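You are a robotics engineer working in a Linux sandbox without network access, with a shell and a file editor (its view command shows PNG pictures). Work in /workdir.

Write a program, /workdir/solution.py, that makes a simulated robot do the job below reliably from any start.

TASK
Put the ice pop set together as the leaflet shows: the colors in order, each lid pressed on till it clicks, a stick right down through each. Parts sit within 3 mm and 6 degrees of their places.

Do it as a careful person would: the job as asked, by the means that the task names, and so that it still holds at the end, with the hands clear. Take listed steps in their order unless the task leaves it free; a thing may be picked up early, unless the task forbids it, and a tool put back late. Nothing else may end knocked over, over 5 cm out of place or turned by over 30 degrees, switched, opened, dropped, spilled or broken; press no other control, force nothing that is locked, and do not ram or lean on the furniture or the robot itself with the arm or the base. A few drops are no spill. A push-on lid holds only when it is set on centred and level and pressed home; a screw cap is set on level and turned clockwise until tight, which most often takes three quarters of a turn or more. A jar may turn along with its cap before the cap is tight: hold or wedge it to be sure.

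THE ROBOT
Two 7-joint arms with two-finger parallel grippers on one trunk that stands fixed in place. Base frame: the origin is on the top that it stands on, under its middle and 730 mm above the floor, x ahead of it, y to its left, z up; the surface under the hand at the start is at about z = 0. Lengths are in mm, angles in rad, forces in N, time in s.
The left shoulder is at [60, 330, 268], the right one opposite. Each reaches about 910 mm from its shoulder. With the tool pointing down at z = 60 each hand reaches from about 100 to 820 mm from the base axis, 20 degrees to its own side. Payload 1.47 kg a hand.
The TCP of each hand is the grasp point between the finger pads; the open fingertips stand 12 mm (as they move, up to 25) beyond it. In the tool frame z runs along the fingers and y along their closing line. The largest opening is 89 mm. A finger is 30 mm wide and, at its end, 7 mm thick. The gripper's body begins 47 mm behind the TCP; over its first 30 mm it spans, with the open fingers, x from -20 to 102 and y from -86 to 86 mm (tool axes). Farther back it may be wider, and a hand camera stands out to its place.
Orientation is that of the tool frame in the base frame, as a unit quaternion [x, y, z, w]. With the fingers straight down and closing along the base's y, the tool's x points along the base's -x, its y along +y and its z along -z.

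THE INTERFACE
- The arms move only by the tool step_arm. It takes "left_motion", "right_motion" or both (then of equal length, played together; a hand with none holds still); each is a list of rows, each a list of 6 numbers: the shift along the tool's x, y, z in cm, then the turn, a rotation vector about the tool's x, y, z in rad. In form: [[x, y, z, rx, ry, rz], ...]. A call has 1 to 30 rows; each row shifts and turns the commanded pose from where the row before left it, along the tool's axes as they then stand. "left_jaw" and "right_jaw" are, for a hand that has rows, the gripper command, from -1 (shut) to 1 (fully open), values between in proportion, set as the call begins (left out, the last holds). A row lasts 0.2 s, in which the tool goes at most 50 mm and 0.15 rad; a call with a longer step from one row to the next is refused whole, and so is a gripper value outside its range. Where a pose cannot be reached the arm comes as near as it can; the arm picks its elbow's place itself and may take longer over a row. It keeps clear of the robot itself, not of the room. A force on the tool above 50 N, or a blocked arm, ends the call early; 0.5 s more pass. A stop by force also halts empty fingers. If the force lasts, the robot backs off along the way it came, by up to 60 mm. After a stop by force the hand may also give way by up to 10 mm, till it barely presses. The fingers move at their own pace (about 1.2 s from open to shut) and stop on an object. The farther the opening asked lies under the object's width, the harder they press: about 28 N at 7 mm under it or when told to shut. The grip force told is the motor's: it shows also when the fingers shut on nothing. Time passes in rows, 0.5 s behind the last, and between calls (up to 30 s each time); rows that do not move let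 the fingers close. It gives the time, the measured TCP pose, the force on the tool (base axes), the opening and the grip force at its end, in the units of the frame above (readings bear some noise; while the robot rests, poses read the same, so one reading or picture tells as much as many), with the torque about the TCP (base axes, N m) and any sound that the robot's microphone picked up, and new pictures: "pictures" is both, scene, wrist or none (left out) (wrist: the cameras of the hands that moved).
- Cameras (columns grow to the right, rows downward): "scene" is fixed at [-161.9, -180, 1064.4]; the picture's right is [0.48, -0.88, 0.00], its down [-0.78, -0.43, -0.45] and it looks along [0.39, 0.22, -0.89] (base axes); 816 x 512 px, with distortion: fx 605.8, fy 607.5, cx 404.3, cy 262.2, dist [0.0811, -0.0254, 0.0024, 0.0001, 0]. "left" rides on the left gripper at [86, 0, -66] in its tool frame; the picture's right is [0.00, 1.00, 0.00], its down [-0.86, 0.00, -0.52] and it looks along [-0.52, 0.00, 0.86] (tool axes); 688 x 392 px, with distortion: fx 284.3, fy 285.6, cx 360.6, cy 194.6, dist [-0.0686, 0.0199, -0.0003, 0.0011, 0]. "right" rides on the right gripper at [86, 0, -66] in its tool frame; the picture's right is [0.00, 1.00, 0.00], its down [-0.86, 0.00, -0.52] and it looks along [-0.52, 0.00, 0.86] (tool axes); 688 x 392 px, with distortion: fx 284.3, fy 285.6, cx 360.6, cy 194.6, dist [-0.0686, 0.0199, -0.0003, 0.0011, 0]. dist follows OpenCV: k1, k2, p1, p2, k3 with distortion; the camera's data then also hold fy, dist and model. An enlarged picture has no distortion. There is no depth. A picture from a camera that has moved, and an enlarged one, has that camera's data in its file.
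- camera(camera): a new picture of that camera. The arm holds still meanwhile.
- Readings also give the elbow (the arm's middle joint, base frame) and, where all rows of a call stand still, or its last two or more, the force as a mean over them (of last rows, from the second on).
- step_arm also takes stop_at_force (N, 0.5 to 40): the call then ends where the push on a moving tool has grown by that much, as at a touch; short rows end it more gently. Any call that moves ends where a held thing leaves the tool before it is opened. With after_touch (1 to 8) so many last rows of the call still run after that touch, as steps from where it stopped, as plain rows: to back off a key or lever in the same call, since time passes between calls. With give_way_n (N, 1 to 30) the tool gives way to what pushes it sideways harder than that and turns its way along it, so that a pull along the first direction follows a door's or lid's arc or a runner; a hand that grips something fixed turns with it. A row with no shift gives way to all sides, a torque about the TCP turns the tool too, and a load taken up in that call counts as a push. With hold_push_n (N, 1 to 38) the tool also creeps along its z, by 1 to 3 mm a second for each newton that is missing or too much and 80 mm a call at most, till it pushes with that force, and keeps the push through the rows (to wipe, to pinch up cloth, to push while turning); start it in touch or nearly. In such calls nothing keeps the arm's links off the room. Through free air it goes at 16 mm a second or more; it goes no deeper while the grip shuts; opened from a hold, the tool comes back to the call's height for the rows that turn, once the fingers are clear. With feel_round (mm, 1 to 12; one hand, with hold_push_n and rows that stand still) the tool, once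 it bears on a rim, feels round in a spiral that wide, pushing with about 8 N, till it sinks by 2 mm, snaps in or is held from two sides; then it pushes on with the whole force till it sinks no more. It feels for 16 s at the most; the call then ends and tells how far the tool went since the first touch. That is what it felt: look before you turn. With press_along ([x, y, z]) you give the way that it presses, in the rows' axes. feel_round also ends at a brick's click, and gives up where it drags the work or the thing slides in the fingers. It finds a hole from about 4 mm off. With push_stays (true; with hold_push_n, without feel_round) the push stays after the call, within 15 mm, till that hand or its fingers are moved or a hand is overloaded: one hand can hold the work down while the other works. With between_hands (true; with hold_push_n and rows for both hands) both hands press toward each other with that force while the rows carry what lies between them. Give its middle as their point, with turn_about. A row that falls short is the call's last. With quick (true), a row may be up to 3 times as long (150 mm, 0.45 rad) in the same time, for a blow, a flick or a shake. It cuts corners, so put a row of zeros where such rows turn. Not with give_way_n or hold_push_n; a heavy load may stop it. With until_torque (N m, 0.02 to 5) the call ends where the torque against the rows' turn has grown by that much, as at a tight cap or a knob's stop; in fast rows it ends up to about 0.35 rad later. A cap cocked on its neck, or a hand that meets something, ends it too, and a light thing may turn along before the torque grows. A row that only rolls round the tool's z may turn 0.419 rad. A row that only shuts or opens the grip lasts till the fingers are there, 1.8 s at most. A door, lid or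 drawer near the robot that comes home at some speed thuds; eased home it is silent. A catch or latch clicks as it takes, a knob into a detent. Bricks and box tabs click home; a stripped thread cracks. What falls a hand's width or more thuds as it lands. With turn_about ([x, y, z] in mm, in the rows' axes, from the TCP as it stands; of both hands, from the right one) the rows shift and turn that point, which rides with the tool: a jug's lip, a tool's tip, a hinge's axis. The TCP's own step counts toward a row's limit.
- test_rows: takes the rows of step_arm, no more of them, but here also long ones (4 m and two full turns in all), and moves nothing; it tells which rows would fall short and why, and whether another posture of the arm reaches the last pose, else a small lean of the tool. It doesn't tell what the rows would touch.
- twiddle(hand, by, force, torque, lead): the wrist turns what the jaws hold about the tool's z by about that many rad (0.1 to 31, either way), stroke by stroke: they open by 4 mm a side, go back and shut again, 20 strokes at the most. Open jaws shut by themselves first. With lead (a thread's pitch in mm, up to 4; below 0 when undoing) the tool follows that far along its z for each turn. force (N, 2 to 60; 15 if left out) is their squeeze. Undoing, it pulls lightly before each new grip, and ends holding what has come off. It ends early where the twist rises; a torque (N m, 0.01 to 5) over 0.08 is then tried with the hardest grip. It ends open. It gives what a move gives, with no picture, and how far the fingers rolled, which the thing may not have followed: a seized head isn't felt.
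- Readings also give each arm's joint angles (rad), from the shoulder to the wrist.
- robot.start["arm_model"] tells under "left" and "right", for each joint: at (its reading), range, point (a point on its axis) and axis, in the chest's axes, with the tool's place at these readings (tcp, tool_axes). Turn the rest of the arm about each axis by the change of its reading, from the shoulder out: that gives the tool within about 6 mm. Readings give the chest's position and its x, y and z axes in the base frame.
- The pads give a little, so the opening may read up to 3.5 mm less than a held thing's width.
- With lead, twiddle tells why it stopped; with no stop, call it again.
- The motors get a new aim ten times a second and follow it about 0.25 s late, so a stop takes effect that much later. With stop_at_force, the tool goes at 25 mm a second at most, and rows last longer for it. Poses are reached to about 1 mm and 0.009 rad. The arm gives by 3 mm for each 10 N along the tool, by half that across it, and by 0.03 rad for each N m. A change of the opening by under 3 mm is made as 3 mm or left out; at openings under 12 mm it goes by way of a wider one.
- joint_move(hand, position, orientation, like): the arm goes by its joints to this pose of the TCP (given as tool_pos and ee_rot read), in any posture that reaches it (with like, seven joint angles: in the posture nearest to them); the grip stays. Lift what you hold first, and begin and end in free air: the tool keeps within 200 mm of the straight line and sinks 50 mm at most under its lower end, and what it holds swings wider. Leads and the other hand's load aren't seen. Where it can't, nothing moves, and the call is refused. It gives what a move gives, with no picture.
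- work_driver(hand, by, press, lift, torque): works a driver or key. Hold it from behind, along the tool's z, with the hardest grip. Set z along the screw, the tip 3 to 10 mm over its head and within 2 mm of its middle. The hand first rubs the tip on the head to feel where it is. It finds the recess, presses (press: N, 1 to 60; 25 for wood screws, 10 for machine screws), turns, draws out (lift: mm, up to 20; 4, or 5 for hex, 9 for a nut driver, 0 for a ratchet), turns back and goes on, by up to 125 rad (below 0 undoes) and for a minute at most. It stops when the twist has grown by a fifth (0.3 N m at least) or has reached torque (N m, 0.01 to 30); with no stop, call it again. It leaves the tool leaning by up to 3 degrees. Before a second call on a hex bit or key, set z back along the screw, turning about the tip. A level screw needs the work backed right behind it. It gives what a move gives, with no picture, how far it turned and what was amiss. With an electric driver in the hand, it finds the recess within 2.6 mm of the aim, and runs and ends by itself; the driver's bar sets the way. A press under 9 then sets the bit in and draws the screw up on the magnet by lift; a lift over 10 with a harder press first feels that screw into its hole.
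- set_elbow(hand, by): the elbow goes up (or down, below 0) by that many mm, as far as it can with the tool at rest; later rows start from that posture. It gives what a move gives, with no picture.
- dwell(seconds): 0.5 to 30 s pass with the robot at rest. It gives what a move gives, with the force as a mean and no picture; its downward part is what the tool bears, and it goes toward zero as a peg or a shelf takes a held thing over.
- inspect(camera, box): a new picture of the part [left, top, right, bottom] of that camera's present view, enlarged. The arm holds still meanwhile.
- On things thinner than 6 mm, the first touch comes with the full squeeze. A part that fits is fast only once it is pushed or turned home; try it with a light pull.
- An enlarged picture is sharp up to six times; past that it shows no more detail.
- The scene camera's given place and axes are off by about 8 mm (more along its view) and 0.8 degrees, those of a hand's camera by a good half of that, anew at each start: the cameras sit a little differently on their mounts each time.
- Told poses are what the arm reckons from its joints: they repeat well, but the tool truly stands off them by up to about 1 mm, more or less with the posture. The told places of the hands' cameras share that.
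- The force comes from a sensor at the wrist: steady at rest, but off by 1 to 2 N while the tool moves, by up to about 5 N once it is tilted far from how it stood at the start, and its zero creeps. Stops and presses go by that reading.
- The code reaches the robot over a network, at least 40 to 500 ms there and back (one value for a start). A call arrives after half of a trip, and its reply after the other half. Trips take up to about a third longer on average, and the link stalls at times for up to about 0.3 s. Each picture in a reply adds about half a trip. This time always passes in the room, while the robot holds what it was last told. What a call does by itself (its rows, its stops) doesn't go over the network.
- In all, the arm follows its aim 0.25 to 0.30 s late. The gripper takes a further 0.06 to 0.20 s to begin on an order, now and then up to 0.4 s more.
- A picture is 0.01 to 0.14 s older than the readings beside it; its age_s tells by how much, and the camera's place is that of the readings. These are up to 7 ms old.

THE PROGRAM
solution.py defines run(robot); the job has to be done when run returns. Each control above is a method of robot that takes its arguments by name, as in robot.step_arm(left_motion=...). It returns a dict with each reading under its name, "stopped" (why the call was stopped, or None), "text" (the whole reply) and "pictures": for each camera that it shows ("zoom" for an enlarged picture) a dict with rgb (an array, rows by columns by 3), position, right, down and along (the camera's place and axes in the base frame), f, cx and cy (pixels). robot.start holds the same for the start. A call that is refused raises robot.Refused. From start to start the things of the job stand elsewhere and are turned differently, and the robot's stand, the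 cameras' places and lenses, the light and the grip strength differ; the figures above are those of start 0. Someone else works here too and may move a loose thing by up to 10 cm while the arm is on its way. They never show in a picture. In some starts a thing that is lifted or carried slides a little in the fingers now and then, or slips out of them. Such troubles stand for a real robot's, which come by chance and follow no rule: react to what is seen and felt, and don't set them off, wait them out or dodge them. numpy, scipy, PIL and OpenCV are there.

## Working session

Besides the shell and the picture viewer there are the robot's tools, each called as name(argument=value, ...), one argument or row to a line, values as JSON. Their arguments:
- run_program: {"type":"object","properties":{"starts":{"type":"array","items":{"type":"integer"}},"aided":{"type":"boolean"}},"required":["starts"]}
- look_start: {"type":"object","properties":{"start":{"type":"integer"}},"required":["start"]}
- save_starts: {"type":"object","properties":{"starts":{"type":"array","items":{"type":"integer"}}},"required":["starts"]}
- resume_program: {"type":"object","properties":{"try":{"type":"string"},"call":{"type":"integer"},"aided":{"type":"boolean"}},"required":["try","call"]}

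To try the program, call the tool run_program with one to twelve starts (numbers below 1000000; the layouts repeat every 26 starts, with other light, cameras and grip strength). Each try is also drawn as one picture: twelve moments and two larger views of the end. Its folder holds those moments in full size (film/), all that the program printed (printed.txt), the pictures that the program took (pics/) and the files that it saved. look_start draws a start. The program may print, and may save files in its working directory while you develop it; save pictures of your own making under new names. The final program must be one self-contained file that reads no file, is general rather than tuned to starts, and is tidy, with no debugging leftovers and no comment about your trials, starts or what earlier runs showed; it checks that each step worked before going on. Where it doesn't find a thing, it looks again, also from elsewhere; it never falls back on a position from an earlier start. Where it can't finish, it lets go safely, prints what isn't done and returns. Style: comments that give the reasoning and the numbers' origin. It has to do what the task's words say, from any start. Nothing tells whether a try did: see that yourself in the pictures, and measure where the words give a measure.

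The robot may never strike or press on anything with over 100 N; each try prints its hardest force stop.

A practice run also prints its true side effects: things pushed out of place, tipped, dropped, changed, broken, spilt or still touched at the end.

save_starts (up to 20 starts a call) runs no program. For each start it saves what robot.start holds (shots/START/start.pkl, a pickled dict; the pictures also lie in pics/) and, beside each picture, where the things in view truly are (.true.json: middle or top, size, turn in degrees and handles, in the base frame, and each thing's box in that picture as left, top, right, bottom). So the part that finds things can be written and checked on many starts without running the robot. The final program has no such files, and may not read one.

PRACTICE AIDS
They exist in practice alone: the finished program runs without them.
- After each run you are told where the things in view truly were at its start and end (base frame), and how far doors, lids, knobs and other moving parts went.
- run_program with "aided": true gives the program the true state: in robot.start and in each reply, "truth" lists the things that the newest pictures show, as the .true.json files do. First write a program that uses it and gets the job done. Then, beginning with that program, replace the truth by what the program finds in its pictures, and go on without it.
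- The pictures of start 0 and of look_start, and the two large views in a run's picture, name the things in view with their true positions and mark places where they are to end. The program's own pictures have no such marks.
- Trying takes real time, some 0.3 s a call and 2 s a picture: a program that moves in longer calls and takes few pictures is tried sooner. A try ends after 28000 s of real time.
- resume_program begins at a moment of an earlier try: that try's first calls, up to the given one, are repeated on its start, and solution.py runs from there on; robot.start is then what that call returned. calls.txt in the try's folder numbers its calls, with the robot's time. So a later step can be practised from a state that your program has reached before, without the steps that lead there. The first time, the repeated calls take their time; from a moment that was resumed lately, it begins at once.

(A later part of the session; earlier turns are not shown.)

```bash
cd /workdir && cat src/e_arms.py src/f_robot.py
```

```text
# ---------------------------------------------------------------------------------------------
# The arms: kinematics, clearance and ways through the room
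# ---------------------------------------------------------------------------------------------

JOINT_MARGIN = 0.06     # rad kept from each joint's ends, so that small corrections still fit
ROOM_MARGIN = 14.0      # what the arm's links keep from everything, over what the fingers keep
TRAVEL_MARGIN = 28.0    # on long moves, which the robot does not follow exactly

# The stand between the arms: the camera mast's bracket, its foot and its leaning pole.
MAST = [Thing("robot", Shape([box((-130, 74), (-29, 29), (55, 97)), lathe((50, 0), (50, 60))]),
              pose=np.eye(4)),
        capsule((5, 0, 95), (-270, 0, 950), 28)]
# An arm's foot, column and shoulder, and the plugs at its back.
COLUMN = Shape([lathe((64, 0), (64, 14)), lathe((50, 14), (50, 200)), lathe((85, 200), (85, 325)),
                box((-100, -40), (-32, 32), (10, 60))])
# The robot keeps a hand out of this much of its own column, as test_rows tells, and about 30 mm
# from the other arm.
GUARD = Shape([lathe((70, 0), (70, 112), centre=(14, 0)), lathe((66, 112), (66, 330), centre=(6, 0)),
               COLUMN.pieces[-1]])
ARM_MARGIN = 30.0
KEEP_OUT = Shape(GUARD.pieces + [lathe((85 + ARM_MARGIN, 185), (85 + ARM_MARGIN, 345))])


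def hand_balls(gap):
    """(x, y, z, radius) of balls that fill the hand, in the tool frame. All but the fingers
    are made larger than they are by part of the room's margin."""
    tip, half = fingertip_reach(gap), gap / 2
    balls = []
    for side in (-1, 1):
        balls += [(x, side * (half + 3.5), tip - back, 3.5)
                  for x in (-11.5, -4, 4, 11.5) for back in (3.5, 11, 19, 28)]
        balls += [(x, side * (half + 6), tip - back, 7) for x in (-6, 6) for back in (22, 34)]
        balls += [(0, side * (half + 6), tip - 48, 16), (0, side * (half + 16), tip - 64, 20),
                  (0, side * max(half + 16, 45), -66, 26), (0, side * 34, -88, 36)]
    balls += [(0, 0, -70, 26), (-18, 0, -108, 44), (0, 0, -150, 50), (0, 0, -195, 52),
              (86, 0, -67, 24), (72, 0, -98, 22), (50, 0, -128, 24)]
    return np.array(balls, float)


def load_balls(shape, grip):
    """Balls that fill a held part, in the tool frame."""
    balls = []
    for piece in shape.pieces:
        half = piece.size[:3] + piece.size[3] * np.array([1, 1, 0])
        radius = max(half.min(), 8.0) if piece.size[3] == 0 else piece.size[3]
        spans = np.maximum(half - radius, 0)
        axes = [np.linspace(-span, span, 1 + int(np.ceil(2 * span / max(1.5 * radius, 15))))
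                for span in spans]
        balls += [(*carry(grip, piece.middle + offset), radius) for offset in itertools.product(*axes)]
    return np.array(balls)


class Kinematics:
    """One arm's joints, for many postures at once."""

    # Balls that fill the arm, as the scene camera shows it: each lies that share of the way between
    # two points of the skeleton, that far out along the elbow's axis, and has that radius.
    BALLS = ((0, 1, 0.4, 0, 80), (0, 1, 0.7, 0, 55), (2, 3, 0, 0, 50), (2, 3, 0, 70, 50), (2, 3, 0.5, 80, 42),
             (2, 3, 1, 70, 48), (2, 3, 1, 0, 55), (3, 4, 0.33, 0, 60), (3, 4, 0.67, 0, 65), (4, 5, 0, 0, 62),
             (4, 5, 1, 0, 55))

    def __init__(self, start, hand):
        model = start["arm_model"][hand]
        chest = frame(start["chest position"])
        chest[:3, :3] = np.array(start["chest axes"]).T
        self.zero = np.array(model["at"])
        self.low, self.high = np.array(model["range"]).T + [[JOINT_MARGIN], [-JOINT_MARGIN]]
        self.points = carry(chest, model["point"])
        self.axes = unit(np.array(model["axis"]) @ chest[:3, :3].T)
        tool = frame(model["tcp"])
        tool[:3, :3] = Rotation.from_matrix(np.array(model["tool_axes"]).T).as_matrix()
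        self.tool = chest @ tool
        self.shoulder = self.points[0]
        foot = frame(self.shoulder - 268 * UP)
        self.column, self.guard, self.keep_out = (Thing("robot", shape, pose=foot)
                                                  for shape in (COLUMN, GUARD, KEEP_OUT))

    def forward(self, joints):
        """The tool's poses, and the joints' points and axes, for rows of joint angles."""
        joints = np.atleast_2d(joints)
        turn, shift = np.tile(np.eye(3), (len(joints), 1, 1)), np.zeros((len(joints), 3))
        points, axes = [], []
        for point, axis, angle in zip(self.points, self.axes, (joints - self.zero).T):
            points.append(turn @ point + shift)
            axes.append(turn @ axis)
            cross = np.cross(np.eye(3), axis)
            turn = turn @ (np.eye(3) + np.sin(angle)[:, None, None] * cross
                           + (1 - np.cos(angle))[:, None, None] * (cross @ cross))
            shift = points[-1] - turn @ point
        poses = np.tile(np.eye(4), (len(joints), 1, 1))
        poses[:, :3, :3], poses[:, :3, 3] = turn, shift
        return poses @ self.tool, np.stack(points, 1), np.stack(axes, 1)

    def solve(self, targets):
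        """Joint angles for tool poses, elbow up and in the arm's own upright plane, and whether
        each is reached within the joints' ranges."""
        targets = np.array(targets).reshape(-1, 4, 4)
        wrists = targets[:, :3, 3] - 247 * targets[:, :3, 2] - self.shoulder
        joints = np.tile([0, 0.1, 0, 1.8, 0, 1.2, 0], (len(targets), 1))
        joints[:, 0] = np.arctan2(wrists[:, 1], wrists[:, 0]) * np.sign(self.axes[0, 2])
        poses, _, axes = self.forward(joints)
        roll = poses[:, :3, :3].transpose(0, 2, 1) @ targets[:, :3, :3]
        joints[:, 6] = (np.arctan2(roll[:, 1, 0] - roll[:, 0, 1], roll[:, 0, 0] + roll[:, 1, 1])
                        * np.sign((axes[:, 6] * poses[:, :3, 2]).sum(1)))
        free = [0, 1, 3, 4, 5, 6]
        busy = np.arange(len(targets))
        for _ in range(25):
            poses, points, axes = self.forward(joints[busy])
            error = np.c_[(targets[busy, :3, 3] - poses[:, :3, 3]) / 300,
                          np.cross(poses[:, :3, :3], targets[busy, :3, :3], axis=1).sum(2) / 2]
            slope = np.concatenate([np.cross(axes, poses[:, None, :3, 3] - points) / 300, axes], 2)[:, free]
            step = np.linalg.solve(slope @ slope.transpose(0, 2, 1) + 1e-3 * np.eye(6),
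                                   slope @ error[..., None])[..., 0]
            joints[np.ix_(busy, free)] += step / np.maximum(abs(step).max(1, keepdims=True) / 0.4, 1)
            busy = busy[abs(error).max(1) > 5e-4]
            if not len(busy):
                break
        joints[:, [0, 6]] = wrapped(joints[:, [0, 6]], 2 * np.pi)
        reached = ((joints > self.low) & (joints < self.high)).all(1) & (joints[:, 3] > 0.55)   # not stretched out
        reached[busy] = False
        return joints, reached

    def skeleton(self, joints):
        """Tool poses, the line from the shoulder over the elbow to the flange, and the direction
        in which the elbow's housing stands out."""
        poses, points, axes = self.forward(joints)
        away = unit(((points[:, 4] - points[:, 3]) * axes[:, 4]).sum(1, keepdims=True) * axes[:, 4])
        line = np.stack([points[:, 1], points[:, 2], points[:, 3], points[:, 4] - 250 * away,
                         points[:, 4], poses[:, :3, 3] - 235 * poses[:, :3, 2]], 1)
        return poses, line, -np.sign(self.axes[0, 2]) * axes[:, 3]

    def links(self, joints, keep_out=False):
        """The arm as things, or the space that the other arm has to leave to it. The last three
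        are its wrist and hand."""
        (pose,), (line,), (out,) = self.skeleton(joints)
        body, camera, tcp = carry(pose, [(0, 0, -60), (86, 0, -67), (0, 0, 0)])
        links = [(line[0], line[1], 80), (line[2] + 35 * out, line[3] + 35 * out, 85), (line[3], line[4], 65),
                 (line[4], line[5], 62), (line[5], body, 75), (camera, tcp, 35)]
        return ([self.keep_out if keep_out else self.column]
                + [capsule(start, end, radius + keep_out * ARM_MARGIN / 2) for start, end, radius in links])


class Room:
    """What one arm has to keep clear of, with the hand open by gap and these balls as its load.
    The hand also keeps above the level floor."""

    def __init__(self, kinematics, things, walls, gap, load=(), floor=0.0):
        self.kinematics, self.walls, self.floor = kinematics, walls, floor
        self.solids, self.column, self.guard = Solids(things), Solids([kinematics.column]), Solids([kinematics.guard])
        self.balls = np.vstack([hand_balls(gap), np.reshape(load, (-1, 4))])
        self.loaded = np.arange(len(self.balls)) >= len(hand_balls(gap))

    def clearance(self, joints, grasping=False):
        """The least distance in each posture. Grasping fingers may come close to what is below them."""
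        kin = self.kinematics
        poses, line, out = kin.skeleton(joints)
        hand = self.balls[:, :3] @ poses[:, :3, :3].transpose(0, 2, 1) + poses[:, None, :3, 3]
        arm = np.stack([line[:, a] + share * (line[:, b] - line[:, a]) + aside * out
                        for a, b, share, aside, _ in kin.BALLS], 1)
        centres = np.concatenate([arm, hand], 1)
        radii = np.r_[[ball[4] + ROOM_MARGIN for ball in kin.BALLS], self.balls[:, 3]]
        gaps, tips = np.empty(centres.shape[:2]), grasping & (radii < 10)
        for group in (radii > 30, radii <= 30):
            gaps[:, group] = self.solids.distance((centres + 3 * tips[:, None] * UP)[:, group], radii[group].max() + 40)
        gaps -= radii
        for normal, place in self.walls:
            gaps = np.minimum(gaps, place - ROOM_MARGIN - centres @ normal - radii)
        height = centres[..., 2] - radii
        height[:, len(kin.BALLS):] -= self.floor
        gaps = np.minimum(gaps, np.where(tips & (height > 0.5), np.inf, height))
        upper = line[:, 1:2] - line[:, :1]
        share = np.clip(((hand - line[:, :1]) * upper).sum(2) / (upper ** 2).sum(2), 0, 1)
        own = np.minimum(np.linalg.norm(hand - line[:, :1] - share[..., None] * upper, axis=2) - 60,
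                         np.where(self.loaded, self.column.distance(hand, 100), self.guard.distance(hand, 100)))
        return np.minimum(np.minimum(gaps.min(1), (own - self.balls[:, 3]).min(1)), 40.0)

    def way(self, start, goal, margin, attempt):
        """Postures to pass on the way from start to goal, each reached from the last by turning
        the joints evenly; None if there is no such way. It is the shortest way through a net
        of postures above and around the two, whose links are tested as they are needed."""
        kin = self.kinematics
        ends = self.clearance([start, goal])
        targets = []
        for pose in kin.forward([start, goal])[0]:
            outward = unit((pose[:3, 3] - kin.shoulder) * (1, 1, 0))
            targets += [shifted(pose, rise * UP + out * outward)
                        for rise in (0, 60, 130, 220) for out in (0, -70, 70) if rise or out]
        near, reached = kin.solve(targets)
        nodes = [start, goal, *near[reached]]
        # Between them the fingers point down, 220 to 400 mm out from the shoulder and 300 to 540 up.
        # Later attempts add postures drawn by lot, which also lead round the two ends.
        swings = np.linspace(start[0] + start[2], goal[0], 5)
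        folds = ((-0.65, 2.3), (-0.25, 2.1), (-0.4, 1.85), (-0.55, 1.6))
        grid = [(swing, *fold, roll) for swing, fold, roll in
                itertools.product(swings, folds, np.linspace(start[6], goal[6], 3))]
        lot = np.random.default_rng(attempt)
        grid += list(lot.uniform((swings.min() - 0.6, -0.8, 1.4, min(start[6], goal[6]) - 0.5),
                                 (swings.max() + 0.6, 0.1, 2.9, max(start[6], goal[6]) + 0.5),
                                 (150 * bool(attempt), 4)))
        nodes += [np.clip((swing, lift, 0, bend, 0, np.pi - lift - bend, roll), kin.low, kin.high)
                  for swing, lift, bend, roll in grid]
        nodes = np.array(nodes)
        # Counting long links dearer than their length keeps the tests on those likely to be free.
        lengths = np.linalg.norm((nodes[:, None] - nodes) * (1, 1, 0.7, 0.8, 0.4, 0.4, 0.25), axis=2)
        lengths = lengths ** (1.7 if attempt else 1) + 0.25
        if attempt > 1:
            lengths[0, 1] = np.inf
        tight = 2 + np.flatnonzero(self.clearance(nodes[2:]) < min(margin, ends.min()))
        lengths[tight] = lengths[:, tight] = np.inf
        tested = set()
        for _ in range(700 if attempt else 150):
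            costs, before = dijkstra(np.where(np.isfinite(lengths), lengths, 0), indices=0,
                                     return_predecessors=True)
            if not np.isfinite(costs[1]):
                return None
            chain = [1]
            while chain[0]:
                chain.insert(0, before[chain[0]])
            for a, b in zip(chain, chain[1:]):
                if (a, b) not in tested:
                    share = np.linspace(0, 1, 6 + int(abs(nodes[b] - nodes[a]).max() / 0.06))
                    postures = nodes[a] + share[:, None] * (nodes[b] - nodes[a])
                    # Near its two ends the way may be as tight as they are.
                    places = kin.forward(np.vstack([start, goal, postures]))[0][:, :3, 3]
                    away = np.linalg.norm(places[2:, None] - places[:2], axis=2)
                    need = np.minimum((ends - 3 + 0.1 * away).min(1), margin)
                    if (self.clearance(postures) < need).any():
                        lengths[a, b] = np.inf
                        break
                    tested.add((a, b))
            else:
                return list(nodes[chain[1:]])
        return None


# ---------------------------------------------------------------------------------------------
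# The robot in its room: moving and taking pictures
# ---------------------------------------------------------------------------------------------

WIDEST = 88.8           # the opening at a jaw command of 1
LOOKING_GAP = 10.0      # nearly shut fingers hide the least of the picture


class Arm:
    """One arm, as the latest readings tell it."""

    def __init__(self, hand, start, readings):
        self.hand, self.readings = hand, readings
        self.kinematics = Kinematics(start, hand)
        self.mount = np.eye(4)      # the camera's true pose in its told one
        self.view = None            # its latest wide picture
        self.load = None
        self.parked = False

    @property
    def pose(self):
        pose = frame(self.readings[self.hand + "_tool_pos"])
        pose[:3, :3] = Rotation.from_quat(self.readings[self.hand + "_ee_rot"]).as_matrix()
        return pose

    @property
    def joints(self):
        return np.array(self.readings[self.hand + "_joint angles"], float)

    @property
    def gap(self):
        return self.readings[self.hand + "_finger_gap"]

    @property
    def force(self):
        return np.array(self.readings[self.hand + "_contact_force"], float)


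def rows_through(poses, stride, swing=0.1):
    """step_arm's rows along straight lines through the poses, at most stride mm and swing rad a row."""
    rows = []
    for here, there in zip(poses, poses[1:]):
        change = inverse(here) @ there
        turn = Rotation.from_matrix(change[:3, :3]).as_rotvec()
        count = int(np.ceil(max(distance(here, there) / stride, np.linalg.norm(turn) / swing, 1e-6)))
        for k in range(count):
            shift = Rotation.from_rotvec(turn * k / count).inv().apply(change[:3, 3]) / count
            rows.append([*(shift / 10).tolist(), *(turn / count).tolist()])
    return rows


class Workplace:
    """The robot, and what it knows of the things around it."""

    def __init__(self, robot):
        self.robot = robot
        self.readings = dict(robot.start)
        self.arms = [Arm(hand, robot.start, self.readings) for hand in HANDS]
        self.fixed = MAST + [arm.kinematics.column for arm in self.arms]
        self.things = []
        self.sides = []             # of the table
        self.floor = 0.0            # the hands keep above this level
        self.at_rest = True

    def call(self, control, **arguments):
        try:
            self.readings.update(getattr(self.robot, control)(**arguments))
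        except self.robot.Refused as refusal:
            raise Refusal(f"{control} was refused: {refusal}") from refusal
        self.at_rest = control == "dwell"
        for arm in self.arms:
            part = arm.load
            if part:
                part.pose = arm.pose @ part.grip
                if arm.gap < 1.5 or "left the tool" in (self.readings["stopped"] or ""):
                    arm.load = None
                    raise Dropped(part, "slipped out of the hand")

    @property
    def walls(self):
        """A wall rises from the table's far edge, and the robot may stand at an angle to it. So
        each edge that faces within 70 degrees of straight ahead is taken for a wall."""
        return [(normal, place) for normal, place, _ in self.sides if normal[0] > 0.34]

    def other(self, arm):
        return self.arms[arm is self.arms[0]]

    def known(self, *but):
        return [thing for thing in self.things if thing.pose is not None and thing not in but]

    def links(self, arm):
        """What this arm's camera may see of the robot."""
        other = self.other(arm)
        return MAST + arm.kinematics.links(arm.joints)[:-3] + other.kinematics.links(other.joints)

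    def room(self, arm, gap, but=(), load=(), floor=None):
        """The room for a plan; the other arm will make way, all but its column."""
        fixed = MAST + [self.other(arm).kinematics.keep_out]
        return Room(arm.kinematics, self.known(arm.load, *but) + fixed, self.walls, gap, load,
                    self.floor if floor is None else floor)

    def reach(self, arm, poses):
        """Joint angles for the poses, and which are reached. A hand swings about 450 mm wide of
        its shoulder, so it cannot get past a wall that is closer than that."""
        kin = arm.kinematics
        joints, reached = kin.solve(poses)
        for normal, place in self.walls:
            if place - kin.shoulder @ normal < 450:
                facing = np.arctan2(normal[1], normal[0]) * np.sign(kin.axes[0, 2])
                reached &= (joints[:, 0] > facing) == (arm.joints[0] + arm.joints[2] > facing)
        return joints, reached

    # Moving ------------------------------------------------------------------------------------

    def glide(self, arm, *poses, stride=35.0, gap=None, pause=0, **options):
        """Short straight moves. They count from the measured pose, so they also take up what the
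        arm lags behind its aim."""
        rows = rows_through([arm.pose, *poses], stride) + [[0.0] * 6] * pause
        if gap is not None:
            options[arm.hand + "_jaw"] = float(np.clip(2 * gap / WIDEST - 1, -1, 1))
        arm.parked = False
        for first in range(0, len(rows), 30):
            self.call("step_arm", **{arm.hand + "_motion": rows[first:first + 30]}, **options)
            if self.readings["stopped"]:
                break
        self.at_rest = pause > 1
        return not self.readings["stopped"]

    def can_glide(self, arm, *poses):
        rows = rows_through([arm.pose, *poses], np.inf, np.inf)
        reply = self.robot.test_rows(**{arm.hand + "_motion": rows[:30]})
        note("test_rows", reply["text"][:150])
        return len(rows) <= 30 and "short: row" not in reply["text"]

    def set_jaws(self, arm, gap):
        parked = arm.parked
        self.glide(arm, gap=gap, pause=1)
        arm.parked = parked

    def travel(self, arm, pose):
        """A long move, by the joints, round everything that is known."""
        kin, other = arm.kinematics, self.other(arm)
        (goal,), (reached,) = kin.solve(pose)
        load = load_balls(arm.load.shape, arm.load.grip) if arm.load else ()
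        obstacles = self.known(arm.load) + MAST + other.kinematics.links(other.joints, True)
        room = Room(kin, obstacles, self.walls, arm.gap, load, self.floor)
        arm.parked = False
        for share, attempt in ((1, 0), (1, 1), (0.5, 0), (0.5, 2), (0.5, 3)) * reached.item():
            way = room.way(arm.joints, goal, share * TRAVEL_MARGIN, attempt)
            if not way:
                continue
            # joint_move keeps near the straight line, so wide swings go in pieces.
            stops = [like for a, b in zip([arm.joints] + way, way)
                     for like in np.linspace(a, b, 2 + int(abs(b - a)[:6].max() / 1.1))[1:]]
            if all(self.turn_joints(arm, *stop) for stop in zip([*kin.forward(stops)[0][:-1], pose], stops)):
                return
        raise Blocked(f"the {arm.hand} arm finds no way to {np.round(pose[:3, 3])}")

    def turn_joints(self, arm, pose, like):
        """Tells whether it got there. Close to the robot itself joint_move refuses; rows may
        still take the same way."""
        try:
            self.call("joint_move", hand=arm.hand, position=pose[:3, 3].tolist(), like=like.tolist(),
                      orientation=Rotation.from_matrix(pose[:3, :3]).as_quat().tolist())
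        except Refusal:
            postures = np.linspace(arm.joints, like, 3 + int(abs(like - arm.joints).max() / 0.15))
            poses = [*arm.kinematics.forward(postures[1:-1])[0], pose]
            if not self.can_glide(arm, *poses):
                return False
            self.glide(arm, *poses, stride=25.0, pause=2)
        if self.readings["stopped"]:
            raise Blocked(f"the {arm.hand} arm was stopped: {self.readings['stopped']}")
        return distance(arm.pose, pose) < 10 and abs(arm.joints - like).max() < 0.7

    def park(self, arm, postures=None):
        """Swings the arm away from the work, and clear of these postures of the other arm."""
        kin, other = arm.kinematics, self.other(arm)
        postures = [other.joints] if postures is None else postures

        def spare(things):
            return Room(other.kinematics, things, [], WIDEST / 2).clearance(postures, True).min()

        if arm.parked and spare(kin.links(arm.joints, True)) > spare([kin.keep_out]) - 5:
            return
        side = np.sign(kin.shoulder[1])
        poses, joints = self.stations(arm, [
            tool_down(carry(frame(kin.shoulder * (1, 1, 0), side * bearing), (radius, 0, z)), side * bearing + 180)
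            for bearing in range(-140, 161, 20)
            for radius, z in ((220, 540), (300, 400), (370, 400), (440, 400), (320, 560))])
        if len(poses):
            places = poses[:, :3, 3]
            # Far from the work and the other arm, but not stretched out over the table's edge.
            costs = (-np.minimum(np.linalg.norm(places[:, :2] - (300, -150 * side), axis=1), 750) / 30
                     + np.linalg.norm(places[:, :2] - kin.shoulder[:2], axis=1) / 50
                     + abs(joints - arm.joints)[:, :4].sum(1)
                     - [spare(kin.links(each, True)) for each in joints])
            for k in costs.argsort()[:3]:
                try:
                    self.travel(arm, poses[k])
                except Blocked:
                    continue
                arm.parked = True
                return
        raise Blocked(f"there is no place to park the {arm.hand} arm")

    def go(self, arm, pose, postures=None):
        """Travels there once the other arm has made way for that, or for these postures."""
        self.park(self.other(arm), arm.kinematics.solve(pose)[0] if postures is None else postures)
        self.travel(arm, pose)

    # Looking -----------------------------------------------------------------------------------

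    def settle(self):
        """A picture is older than its camera's told place, so the arm has to be still."""
        if not self.at_rest:
            self.call("dwell", seconds=0.5)

    def look(self, arm):
        self.settle()
        picture = self.robot.camera(camera=arm.hand)["pictures"][arm.hand]
        arm.view = View(picture, arm.mount, arm.gap, robot=self.links(arm), arm=arm)
        return arm.view

    def zoom(self, arm, points, margin):
        """An enlarged picture of these points and margin mm around them; None if out of view."""
        self.settle()
        wide = arm.view.from_tool(arm.pose)
        wide.remount(arm.mount)
        pixels = wide.project(points)
        border = margin * wide.scale_at(points.mean(0)) + 5
        size = np.array([wide.width, wide.height])
        low, high = np.clip([pixels.min(0) - border, pixels.max(0) + border], 0, size - 1)
        if (high - low < 12).any():
            return None
        # The enlarged picture has the wide one's shape; more than six times shows nothing new.
        half = size * np.clip(((high - low) / size).max(), 1 / 6, 1) / 2
        middle = np.clip((low + high) / 2, half, size - half)
        window = [int(v) for v in (*np.ceil(middle - half), *np.floor(middle + half))]
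        picture = self.robot.inspect(camera=arm.hand, box=window)["pictures"]["zoom"]
        return View(picture, arm.mount, arm.gap, arm.view.gray, self.links(arm), arm)

    def stations(self, arm, poses):
        """Those of the poses that the empty hand can go to with room to spare, and their joints."""
        joints, reached = self.reach(arm, poses)
        if reached.any():
            reached[reached] = self.room(arm, arm.gap).clearance(joints[reached]) > TRAVEL_MARGIN
        return np.array(poses)[reached], joints[reached]
```

```bash
cd /workdir && cat src/g_survey.py src/h_planning.py
```

```text
# ---------------------------------------------------------------------------------------------
# Finding the set
# ---------------------------------------------------------------------------------------------

HEADROOM = 330.0        # a hand this high clears the leaflet, the tallest thing on the table
RACK_TOP = 160.0        # of the sticks in the finished set
FOUND = 0.32            # support: a thing in plain view has 0.5 or more, a lit patch about 0.2


class Survey(Workplace):
    """Knows the parts of the set and finds them on the table."""

    def __init__(self, robot):
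        super().__init__(robot)
        self.board = Thing("leaflet", BOARD, "white")
        self.tray = Thing("tray", TRAY, "teal")
        self.block = Thing("stick block", BLOCK, "brown")
        self.plate = Thing("rack plate", PLATE, "white")
        self.stands = [Thing("stand", STAND, "white") for _ in range(2)]
        self.molds = [Thing(colour + " mold", MOLD, colour) for colour in COLOURS]
        self.lids = [Thing(colour + " lid", LID, colour) for colour in COLOURS]
        self.sticks = [Thing("stick", STICK, "wood") for _ in COLOURS]
        for k, stick in enumerate(self.sticks):
            stick.base, stick.offset = self.block, frame((STICK_PITCH * (k - 2), 0, BLOCK_HOLE_FLOOR))
        # Large things come first: once found, they no longer confuse the search for the others.
        self.things = [self.board, self.tray, self.block, *self.sticks, self.plate, *self.molds,
                       *self.lids, *self.stands]
        self.cells = np.array(list(itertools.product(range(-240, 900, 60), range(-780, 781, 60), [20])), float)

    def find_everything(self):
        views = []
        for arm in self.arms:
            arm.view = View(self.robot.start["pictures"][arm.hand], arm.mount, arm.gap, robot=self.links(arm), arm=arm)
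            views.append(arm.view)
        for arm in self.arms:
            self.glide(arm, shifted(arm.pose, max(HEADROOM + 30 - arm.pose[2, 3], 0) * UP), gap=LOOKING_GAP,
                       pause=5)
            views.append(self.look(arm))
        self.sides = find_table(views)
        self.floor = HEADROOM - 50      # until the leaflet is found, it might be anywhere
        interest = np.ones(len(self.cells))
        for arm in self.arms:
            views += self.look_further(interest, [arm], 4)
            self.sides = find_table(views) or self.sides
        views = views[2:]
        self.identify(views, self.things)
        self.search(views, interest, [self.board, self.tray, self.plate])
        self.floor = STICK_LENGTH + 10
        for arm in self.arms[::-1]:
            self.calibrate(arm)
        # The same pictures show more once the cameras' true places are known.
        for view in views:
            view.remount(view.arm.mount)
        for thing in self.things:
            thing.pose = None
        self.search(views, interest, self.things)
        self.floor = 0.0

    def look_further(self, interest, arms, count=1):
        """Takes those pictures from above that show the most of the table's cells of interest,
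        and lowers the interest in what they show."""
        shoulders = np.array([arm.kinematics.shoulder for arm in self.arms])
        wanted = np.linalg.norm(self.cells[:, None, :2] - shoulders[:, :2], axis=2).min(1) < 780
        wanted &= self.on_table(self.cells)
        fixed = Solids(self.fixed + [self.board] * (self.board.pose is not None))
        options, shows = [], []
        for arm in arms:
            foot = arm.kinematics.shoulder * (1, 1, 0)
            bearings = np.sign(foot[1]) * np.arange(-120, 91, 15)
            poses = [tool_down(carry(frame(foot, bearing), (radius, 0, HEADROOM + 45)), bearing + turn, 31)
                     for bearing in bearings for radius in (260, 400, 540) for turn in (90, 180, 270)]
            for pose, joints in zip(*self.stations(arm, poses)):
                if pose[1, 3] * np.sign(foot[1]) > -120:      # the far side is the other arm's
                    view = arm.view.from_tool(pose)
                    shown = unit(self.cells - view.eye)[:, 2] ** 4 * wanted
                    shown[shown < 0.1] = 0
                    shown[shown > 0] *= view.sees(self.cells[shown > 0], fixed, 50)
                    options.append((arm, pose, joints))
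                    shows.append(shown)
        chosen = []
        while options and len(chosen) < count:
            chosen.append((np.array(shows) @ interest).argmax())
            interest *= 1 - 0.8 * shows[chosen[-1]]
            shows[chosen[-1]] = 0 * interest
        views = []
        for arm, pose, _ in sorted((options[k] for k in chosen),
                                   key=lambda option: abs(option[2][0] - 2.5)):
            try:
                self.go(arm, pose)
            except Blocked:
                continue
            if arm.gap > LOOKING_GAP + 5:
                self.set_jaws(arm, LOOKING_GAP)
            views.append(self.look(arm))
        return views

    def search(self, views, interest, things):
        """Looks for those of the things that have no pose, in more pictures if need be."""
        for attempt in range(7):
            for place in self.identify(views, things):
                interest += 0.3 * self.around(place)
            missing = [thing.name for thing in things if thing.pose is None]
            if not missing:
                return
            if attempt < 6:
                views += self.look_further(interest, [arm for arm in self.arms if not arm.load], 2)
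        raise Trouble("not found: " + ", ".join(missing))

    def find_again(self, thing):
        """Looks for a thing that has been moved or dropped, first near where it was. One that
        stood in the tray or the block may have gone along with that."""
        interest = 0.02 + self.around(thing.middle)
        floor, self.floor = self.floor, RACK_TOP + 10
        try:
            views = self.look_further(interest, [arm for arm in self.arms if not arm.load], 3)
            for sought in filter(None, (thing.base, thing)):
                group = [sought] + [rider for rider in self.things if rider.base is sought]
                before = [member.pose for member in group]
                for member, pose in zip(group, before):
                    member.pose, member.former, member.offset = None, pose, inverse(before[0]) @ pose
                try:
                    self.search(views, interest, [sought])
                    if sought.shape in FALLEN:
                        self.look_closely(sought)
                finally:
                    # What stands where it stood, in the tray or the block, keeps its finer measure.
                    moved = sought.pose is not None and (
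                        (sought is thing and not thing.base) or distance(sought.pose, before[0]) > 6
                        or lean_of(sought.pose) > 10)
                    for member, pose in zip(group, before) if not moved else ():
                        member.pose = pose
                if moved:
                    sought.base, sought.seated = None, False
                    return
        finally:
            self.floor = floor

    def look_closely(self, part):
        """Enlarged pictures from several sides tell better how a fallen part lies."""
        for arm in sorted(self.arms, key=lambda arm: np.linalg.norm(arm.kinematics.shoulder - part.middle)):
            if not arm.load and (views := self.circle(arm, part)):
                part.former, part.pose = part.pose, None
                self.identify(views, [part])
                part.pose = part.former if part.pose is None else part.pose
                return

    def around(self, place):
        """A weight for each cell, which falls off beyond the 100 mm that things get moved by."""
        return np.exp(-(np.linalg.norm((self.cells - place)[:, :2], axis=1) / 130) ** 2)

    def on_table(self, points):
        inside = np.linalg.norm(points[..., :2], axis=-1) < 1000
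        for normal, place, seen in self.sides:
            inside &= points @ normal < place + (0 if seen else 300)
        return inside

    def identify(self, views, things):
        """Gives those of the things a pose that the views show well enough. Returns the places
        where they show one faintly."""
        doubtful = []
        for thing in things:
            if thing.pose is not None:
                continue
            astray = thing.former is not None and thing.shape in FALLEN
            leans = [BOARD_LEAN if thing is self.board else 0] * (thing.shape is not STICK)
            search = Search(views, thing, self.known(thing), self.on_table)
            score, pose = max(map(search.on_the_table, leans + (FALLEN[thing.shape] if astray else [])),
                              key=lambda pair: pair[0], default=(0, None))
            resting = True
            # With more freedom any pose fits a little better, so a propped one must fit clearly better.
            if astray and (propped := search.anywhere())[0] > score + 0.07:
                note("propped", round(score, 2), pose)
                (score, pose), resting = propped, False
            score = 0 if pose is None else search.support(pose)
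            if score > FOUND:
                found, others = thing.at(pose), Solids(self.known(thing))
                about = frame(found.middle, yaw_of(pose))
                turn = 3 * (bool(thing.shape.period) or astray)
                pose, share = fit(views, found, others, (4, 4, 0, 0, 0, turn), about)
                if astray:
                    # A silhouette hardly shows whether one side rests on the tray's rim; the edges do.
                    arms = carry(inverse(about) @ found.pose, thing.shape.corners)
                    turns = [min(np.degrees(5 / np.linalg.norm(np.delete(arms, k, 1), axis=1).max()), 10) for k in range(3)]
                    free = fit(views, found, others, (3, 3, 4, *turns), about)
                    note("free fit", share, free[1], free[0])
                    if free[1] > share + 0.12 * resting:
                        pose, share = free
                thing.pose = restated(thing.shape, pose)
                note("identify", thing.name, round(score, 2), round(float(share), 2), thing.pose)
            elif score > FOUND / 2:
                note("not identified", thing.name, round(score, 2), pose)
                doubtful.append(thing.at(pose).middle)
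            if thing in (self.tray, self.block) and thing.pose is not None:
                if thing.former is not None and thing.pose[:3, 0] @ thing.former[:3, 0] < 0:
                    thing.pose = thing.pose @ frame(yaw=180)
                for rider in self.things:
                    if rider.base is thing:
                        rider.pose = thing.pose @ rider.offset
        return doubtful

    def circle(self, arm, thing):
        """Enlarged pictures of a thing, with what stands in it, from up to four unlike sides;
        none if the hand cannot get to three."""
        if arm.gap > LOOKING_GAP + 5:
            self.set_jaws(arm, LOOKING_GAP)
        group = [thing] + [rider for rider in self.things if rider.base is thing]
        corners = np.vstack([carry(member.pose, member.shape.corners) for member in group])
        poses = []
        for yaw, tilt, reach in itertools.product(range(0, 360, 20), (0, 25), (200, 260, 340)):
            camera = tool_down((0, 0, 0), yaw, tilt) @ TOOL_TO_CAMERA
            # The fingers are below the picture's middle, so the part goes above it.
            poses.append(tool_down(corners.mean(0) - carry(camera, (0, -0.2 * reach, reach)), yaw, tilt))
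        poses, joints = self.stations(arm, poses)
        others = Solids(self.known(*group) + self.fixed)
        points = carry(thing.pose, list(itertools.product(
            *(np.linspace(low, high, 3 + int((high - low) / 35))[1:-1]
              for low, high in zip(thing.shape.low, thing.shape.high)))))
        view = arm.view.with_gap(arm.gap)
        merit = np.array([view.from_tool(pose).sees(points, others, 8).mean() for pose in poses])
        merit = (merit > 0.6) * (merit - poses[:, 2, 3] / 1000)
        turns = Rotation.from_matrix(poses[:, :3, :3]) if len(poses) else []
        chosen, unlike = [], np.ones(len(poses))
        while len(chosen) < 4 and (merit * unlike > 0.1).any():
            chosen.append((merit * unlike).argmax())
            unlike = np.minimum(unlike, (turns * turns[int(chosen[-1])].inv()).magnitude() / np.pi)
        views = []
        for k in sorted(chosen, key=lambda k: joints[k, 6]) if len(chosen) > 2 else ():
            try:
                self.go(arm, poses[k])
            except Blocked:
                continue
            views += filter(None, [self.zoom(arm, corners, 15)])
        return views if len(views) > 2 else []

    def calibrate(self, arm):
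        """Finds where the camera truly sits, from pictures of one part from unlike sides. The
        plate's long crisp edges serve best; the tray does where the plate is hard to get at."""
        for thing in (self.plate, self.tray, self.plate, self.tray):
            if views := self.circle(arm, thing):
                pose, share, mount = fit(views, thing, Solids(self.known(thing) + self.fixed),
                                         (10, 10, 0.7, 0.1, 0.1, 2), mount=arm.mount)
                note("calibrate", arm.hand, thing.name, len(views), round(float(share), 2), pose, mount)
                if share > 0.6:
                    arm.mount, thing.pose = mount, pose
                    return
        raise Trouble(f"the {arm.hand} camera could not be calibrated")


# ---------------------------------------------------------------------------------------------
# Planning: which hand takes a part, and how
# ---------------------------------------------------------------------------------------------

CRUISE = 100.0          # fingertips and loads travel this high, above the loose parts (82 at most)
SPARE = 16.0            # the jaws come down this much wider than the part
LID_TIPS_BACK = 40.0    # a lid let go on its edge at this lean settles upright; by its shape, up to 64


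class Grip:
    """A way to hold a part that has that lean: where it is that wide, at that point of it. The
    fingers' lowest corner comes depth mm below the point. A tilted hand reaches nearer or farther,
    but has less of its pads on the part. With shy, the point lies that share of the way over to
    their foremost corner, which keeps them back from a column that the part stands against.
    A fallen part is taken with the hand tilted one way and set upright with it tilted the other,
    so half its lean is the best tilt."""

    def __init__(self, width, point, depth, tilt, yaw=0.0, lean=0.0, cost=0.0, shy=0.0):
        self.width, self.tilt, self.lean = width, tilt, lean
        self.pinch = np.r_[0.0, 0.0, point][-3:]
        # These grips serve under the robot's shoulder, so their way up has to slant.
        self.slant = 0.7 * bool(shy or (abs(tilt) > 40 and not lean))
        self.cost = cost + abs(abs(tilt) - lean / 2) / 2 + 40 * self.slant + 10 * shy
        sin, cos = np.sin(np.radians(tilt)), np.cos(np.radians(tilt))
        # The point lies on the pads, as far from their ends as from one of their sides.
        inset = depth / (cos + abs(sin))
        across = np.sign(sin) * (15 - inset) * (1 - 2 * shy)
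        rest = frame(pitch=lean)
        self.tool = (inverse(rest) @ tool_down(carry(rest, self.pinch), yaw, tilt)
                     @ frame((across, 0, inset - fingertip_reach(width))))

    def fits(self, gap):
        """The opening reads up to 3.5 mm under a held thing's width."""
        return max(self.width - 4.5, 2) < gap < self.width + 2


def way_up(tool, slant):
    """A hand's way for each mm of height; on a slant it also draws back."""
    return UP - slant * unit(tool[:3, 2] * (1, 1, 0))


def grips(width, point, depth, tilts=(0, 15, -15, 30, -30, 45, 60), **how):
    return [Grip(width, point, depth, tilt, **how) for tilt in tilts]


# With its camera upward a hand can tilt by 65 degrees over the table, with it downward by 35.
GRIPS = {
    STAND: (grips(12, 54, 12, yaw=90) + grips(56, 57, 12, cost=6)
            + grips(12, (0, 20, 54), 9, (30, 45, 60), yaw=90, shy=1)
            + grips(12, (0, 20, 54), 9, (-30, -45), yaw=-90, shy=1)
            + grips(56, 57, 8, (30, -30, 45, -45, 60), shy=1)
            + grips(56, 50, 5.5, (0, 30, 45, 60), lean=FALLEN[STAND][0])),
    PLATE: (grips(56, 5, 3.5, [0])
            + grips(56, 7.5, 3, (0, 20, -20), cost=8)               # when it lies askew on something
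            + grips(56, (45, 0, 7.5), 3, (0, 20, -20), cost=30)),
    MOLD: (grips(37, 74, 6.5)                   # by the neck, which stays above the plate
           + grips(43, 64, 8, (30, -30, 45, -45, 60), shy=1)
           + grips(43, 64, 14, (0, 22, 37, 52), lean=FALLEN[MOLD][0])
           + grips(33, 35, 8, [-45], yaw=180, lean=180)),
    LID: (grips(16, 18.5, 6)                    # by the chimney; the tips press on the deck
          + grips(44.3, 10, 1.6, (30, -30), shy=0.5, cost=30)
          + grips(44.3, 6, 9, (0, 65), lean=FALLEN[LID][0])
          + grips(44.3, 6, 9, (0, -35), yaw=180, lean=FALLEN[LID][0])
          + grips(44.3, 6, 7, [20], lean=180)),
    STICK: (grips(6, STICK_LENGTH - 15, 10, (0, 15, -15, 30, -30))
            + grips(6, STICK_LENGTH - 25, 2.2, (30, 45, 60), lean=90)
            + grips(6, STICK_LENGTH / 2, 2.2, (0, 30, 60), lean=90)),
}


class Seat:
    """Where a part goes: at offset from the middle of its supports, depth mm after it enters.
    A seat without supports is a spot on the table; there it may be let go in another pose."""

    def __init__(self, supports, offset, depth=0.0, slanted=None):
        self.supports, self.offset, self.depth, self.slanted = supports, offset, depth, slanted

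    @property
    def pose(self):
        if len(self.supports) == 2:
            first, second = (support.pose[:3, 3] for support in self.supports)
            x, y, _ = second - first
            return frame((first + second) / 2, np.degrees(np.arctan2(y, x))) @ self.offset
        return self.supports[0].pose @ self.offset if self.supports else self.offset

    @property
    def release(self):
        return self.pose if self.slanted is None else self.slanted

    @property
    def rise(self):
        """From seated to the height at which the part arrives."""
        return max(CRUISE - self.pose[2, 3], self.depth + 35) if self.supports else CRUISE


def spot_for(part, place, lean):
    """A seat on the table for a part that is let go with that lean."""
    release = place @ part.shape.lying(lean)
    return Seat([], place @ part.shape.lying(0), slanted=release) if lean < 45 else Seat([], release)


# Which hand takes the part with which grip from which pose, and how the tool stands at both ends.
Plan = collections.namedtuple("Plan", "cost arm grip start pick place seat", defaults=(None, None))


class Planner(Survey):
    """Plans how a part gets to its seat."""

    def __init__(self, robot):
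        super().__init__(robot)
        self.failed = []            # (arm, tool pose) that did not work

    def approach(self, arm, grip, part, pose, rise, but=(), slant=0.0):
        """The cost and tool pose of the best way to come down on a part that lies so, of those
        that its symmetry allows."""
        tools = np.array([pose @ frame(yaw=turn) @ grip.tool
                          for turn in np.arange(0, 360, part.shape.period or 15)])
        tools = [tool for tool in tools if tool[2, 2] < -0.3 and abs(tool[2, 1]) < 0.35
                 and not any(who is arm and distance(tool, bad) < 25 and angle_between(tool, bad) < 20
                             for who, bad in self.failed)]
        if not tools:
            return np.inf, None
        joints, reached = self.reach(arm, [shifted(tool, height * way_up(tool, slant)) for tool in tools
                                           for height in (0, 15, rise / 2, rise)])
        joints, reached = joints.reshape(-1, 4, 7), reached.reshape(-1, 4).all(1)
        reached &= abs(np.diff(joints, axis=1)).max((1, 2)) < 0.8
        if not reached.any():
            return np.inf, None
        tools, joints, kin = np.array(tools)[reached], joints[reached], arm.kinematics
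        room = self.room(arm, grip.width + SPARE, [part, *but], floor=0.0)
        clear = room.clearance(joints.reshape(-1, 7), True).reshape(-1, 4)
        if slant:
            room = self.room(arm, grip.width, [part], load_balls(part.shape, inverse(grip.tool)), floor=0.0)
            clear[:, 2] = np.minimum(clear[:, 2], room.clearance(joints[:, 2]))
        slack = np.minimum(joints - kin.low, kin.high - joints).min((1, 2))
        costs = (np.where(clear.min(1) > 2, np.maximum(20 - clear, 0).sum(1) / 2, np.inf)
                 + 40 * np.maximum(0.3 - slack, 0) + 20 * np.maximum(1.1 - joints[..., 3].min(1), 0)
                 + 40 * abs(tools[:, 2, 1]) + abs(joints[:, 0, 6] - arm.joints[6]) / 4)
        return costs.min(), tools[costs.argmin()]

    def ways_to(self, part, pose):
        """The first half of a plan for each way to take the part from that pose, best first."""
        starts = [pose] + [restated(STICK, pose, reverse=True)] * int(part.shape is STICK and lean_of(pose) > 45)
        ways = []
        for start, arm, grip in itertools.product(starts, self.arms, GRIPS[part.shape]):
            if abs(lean_of(start) - grip.lean) < 75:
                cost, tool = self.approach(arm, grip, part, start, CRUISE, slant=grip.slant)
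                if np.isfinite(cost):
                    ways.append(Plan(cost + grip.cost, arm, grip, start, tool))
        return sorted(ways, key=lambda way: way.cost)

    def approach_seat(self, arm, grip, part, seat):
        pressed = part.shape is LID and bool(seat.supports)
        # Only level fingertips press a lid on evenly. A part in an awkward grip is first stood on
        # the table, to be taken anew where the camera sees it well; a stick alone cannot stand.
        awkward = (grip.lean or grip.slant) and part.shape is not STICK
        if (pressed and grip.tilt) or (awkward and seat.supports):
            return np.inf, None
        return self.approach(arm, grip, part, seat.release, seat.rise, seat.supports * pressed)

    def plan(self, part, ways, seat):
        """The best plan to take the part to the seat in one of these ways; None if there is none."""
        best = None
        for way in ways:
            if not (best and best.cost < way.cost):
                cost, place = self.approach_seat(way.arm, way.grip, part, seat)
                if way.cost + cost < (best.cost if best else np.inf):
                    best = way._replace(cost=way.cost + cost, place=place, seat=seat)
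        return best

    def free_spots(self, part, lean=0.0):
        """Seats on the table with room round them, those nearest to the part and tray first."""
        spots = np.array(list(itertools.product(range(-100, 640, 30), range(-660, 661, 30), [0.0])))
        yaws = np.arange(0, 360 if lean > 10 else part.shape.period or 1, 45)
        # Its footprint is taken for a row of discs.
        half = abs(carry(part.shape.lying(lean), part.shape.corners)).max(0) * (1, 1, 0)
        radius = half[:2].min()
        spine = np.linspace(-1, 1, 1 + 2 * int(half.max() / radius))[:, None] * np.maximum(half - radius, 0)
        discs = spots[:, None, None] + [carry(frame(15 * UP, yaw), spine) for yaw in yaws]
        room = Solids(self.known(part) + self.fixed).distance(discs, radius + 70)
        for normal, place, _ in self.sides:
            room = np.minimum(room, place - discs @ normal - 30)
        room = room.min(2) - radius
        detour = sum(np.linalg.norm(spots - thing.pose[:3, 3], axis=1) for thing in (part, self.tray))
        chosen = []
        for k in np.argsort(detour / 8 - np.minimum(room.max(1), 70)):
            if room[k].max() > 25 and all(np.linalg.norm(spots[k] - spots[other]) > 60 for other in chosen):
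                chosen.append(k)
        return [spot_for(part, frame(spots[k], yaw), lean) for k in chosen[:25] for yaw in yaws[room[k] > 25]]

    def route(self, part, seat):
        """The next move toward the seat; None if there is none. Where no one grip serves both
        ends, that is a move to a free spot from which another grip, or the other hand, goes on.
        A part that cannot be set upright from where it lies is first laid down elsewhere."""
        ways = self.ways_to(part, part.pose)
        best = self.plan(part, ways, seat)
        lowest = best.cost if best else np.inf
        upright = LID_TIPS_BACK if part.shape is LID and lean_of(part.pose) > 75 else 0
        leans = [upright] * (part.shape is not STICK)
        if part.shape is STICK or lean_of(part.pose) > 10:
            leans += FALLEN[part.shape][:1]
        for lean in leans if ways else ():
            for count, stop in enumerate(self.free_spots(part, lean) if lean == upright or not best else ()):
                if lowest < 40 + 4 * count:
                    break
                goal = seat
                if lean != upright and part.shape is not STICK:
                    goal = spot_for(part, stop.pose @ inverse(part.shape.lying(lean)), upright)
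                first = self.plan(part, ways, stop)
                second = first and self.plan(part, self.ways_to(part, stop.pose), goal)
                if second and first.cost + second.cost + 30 < lowest:
                    best, lowest = first, first.cost + second.cost + 30
        return best

    def make_room(self, parts):
        """(part, plan) that takes a loose neighbour of these parts out of their way."""
        def nearness(pose):
            return min(distance(pose, part.pose) for part in parts)

        loose = [thing for thing in self.known(*parts) if thing.shape in (STAND, MOLD, LID) and not thing.seated]
        for thing in sorted(loose, key=lambda thing: nearness(thing.pose)):
            ways = self.ways_to(thing, thing.pose) if nearness(thing.pose) < 150 else []
            for spot in self.free_spots(thing) if ways else ():
                if nearness(spot.pose) > 180 and (plan := self.plan(thing, ways, spot)):
                    return thing, plan
        raise Blocked(f"no hand can take the {parts[0].name} to its place")
```

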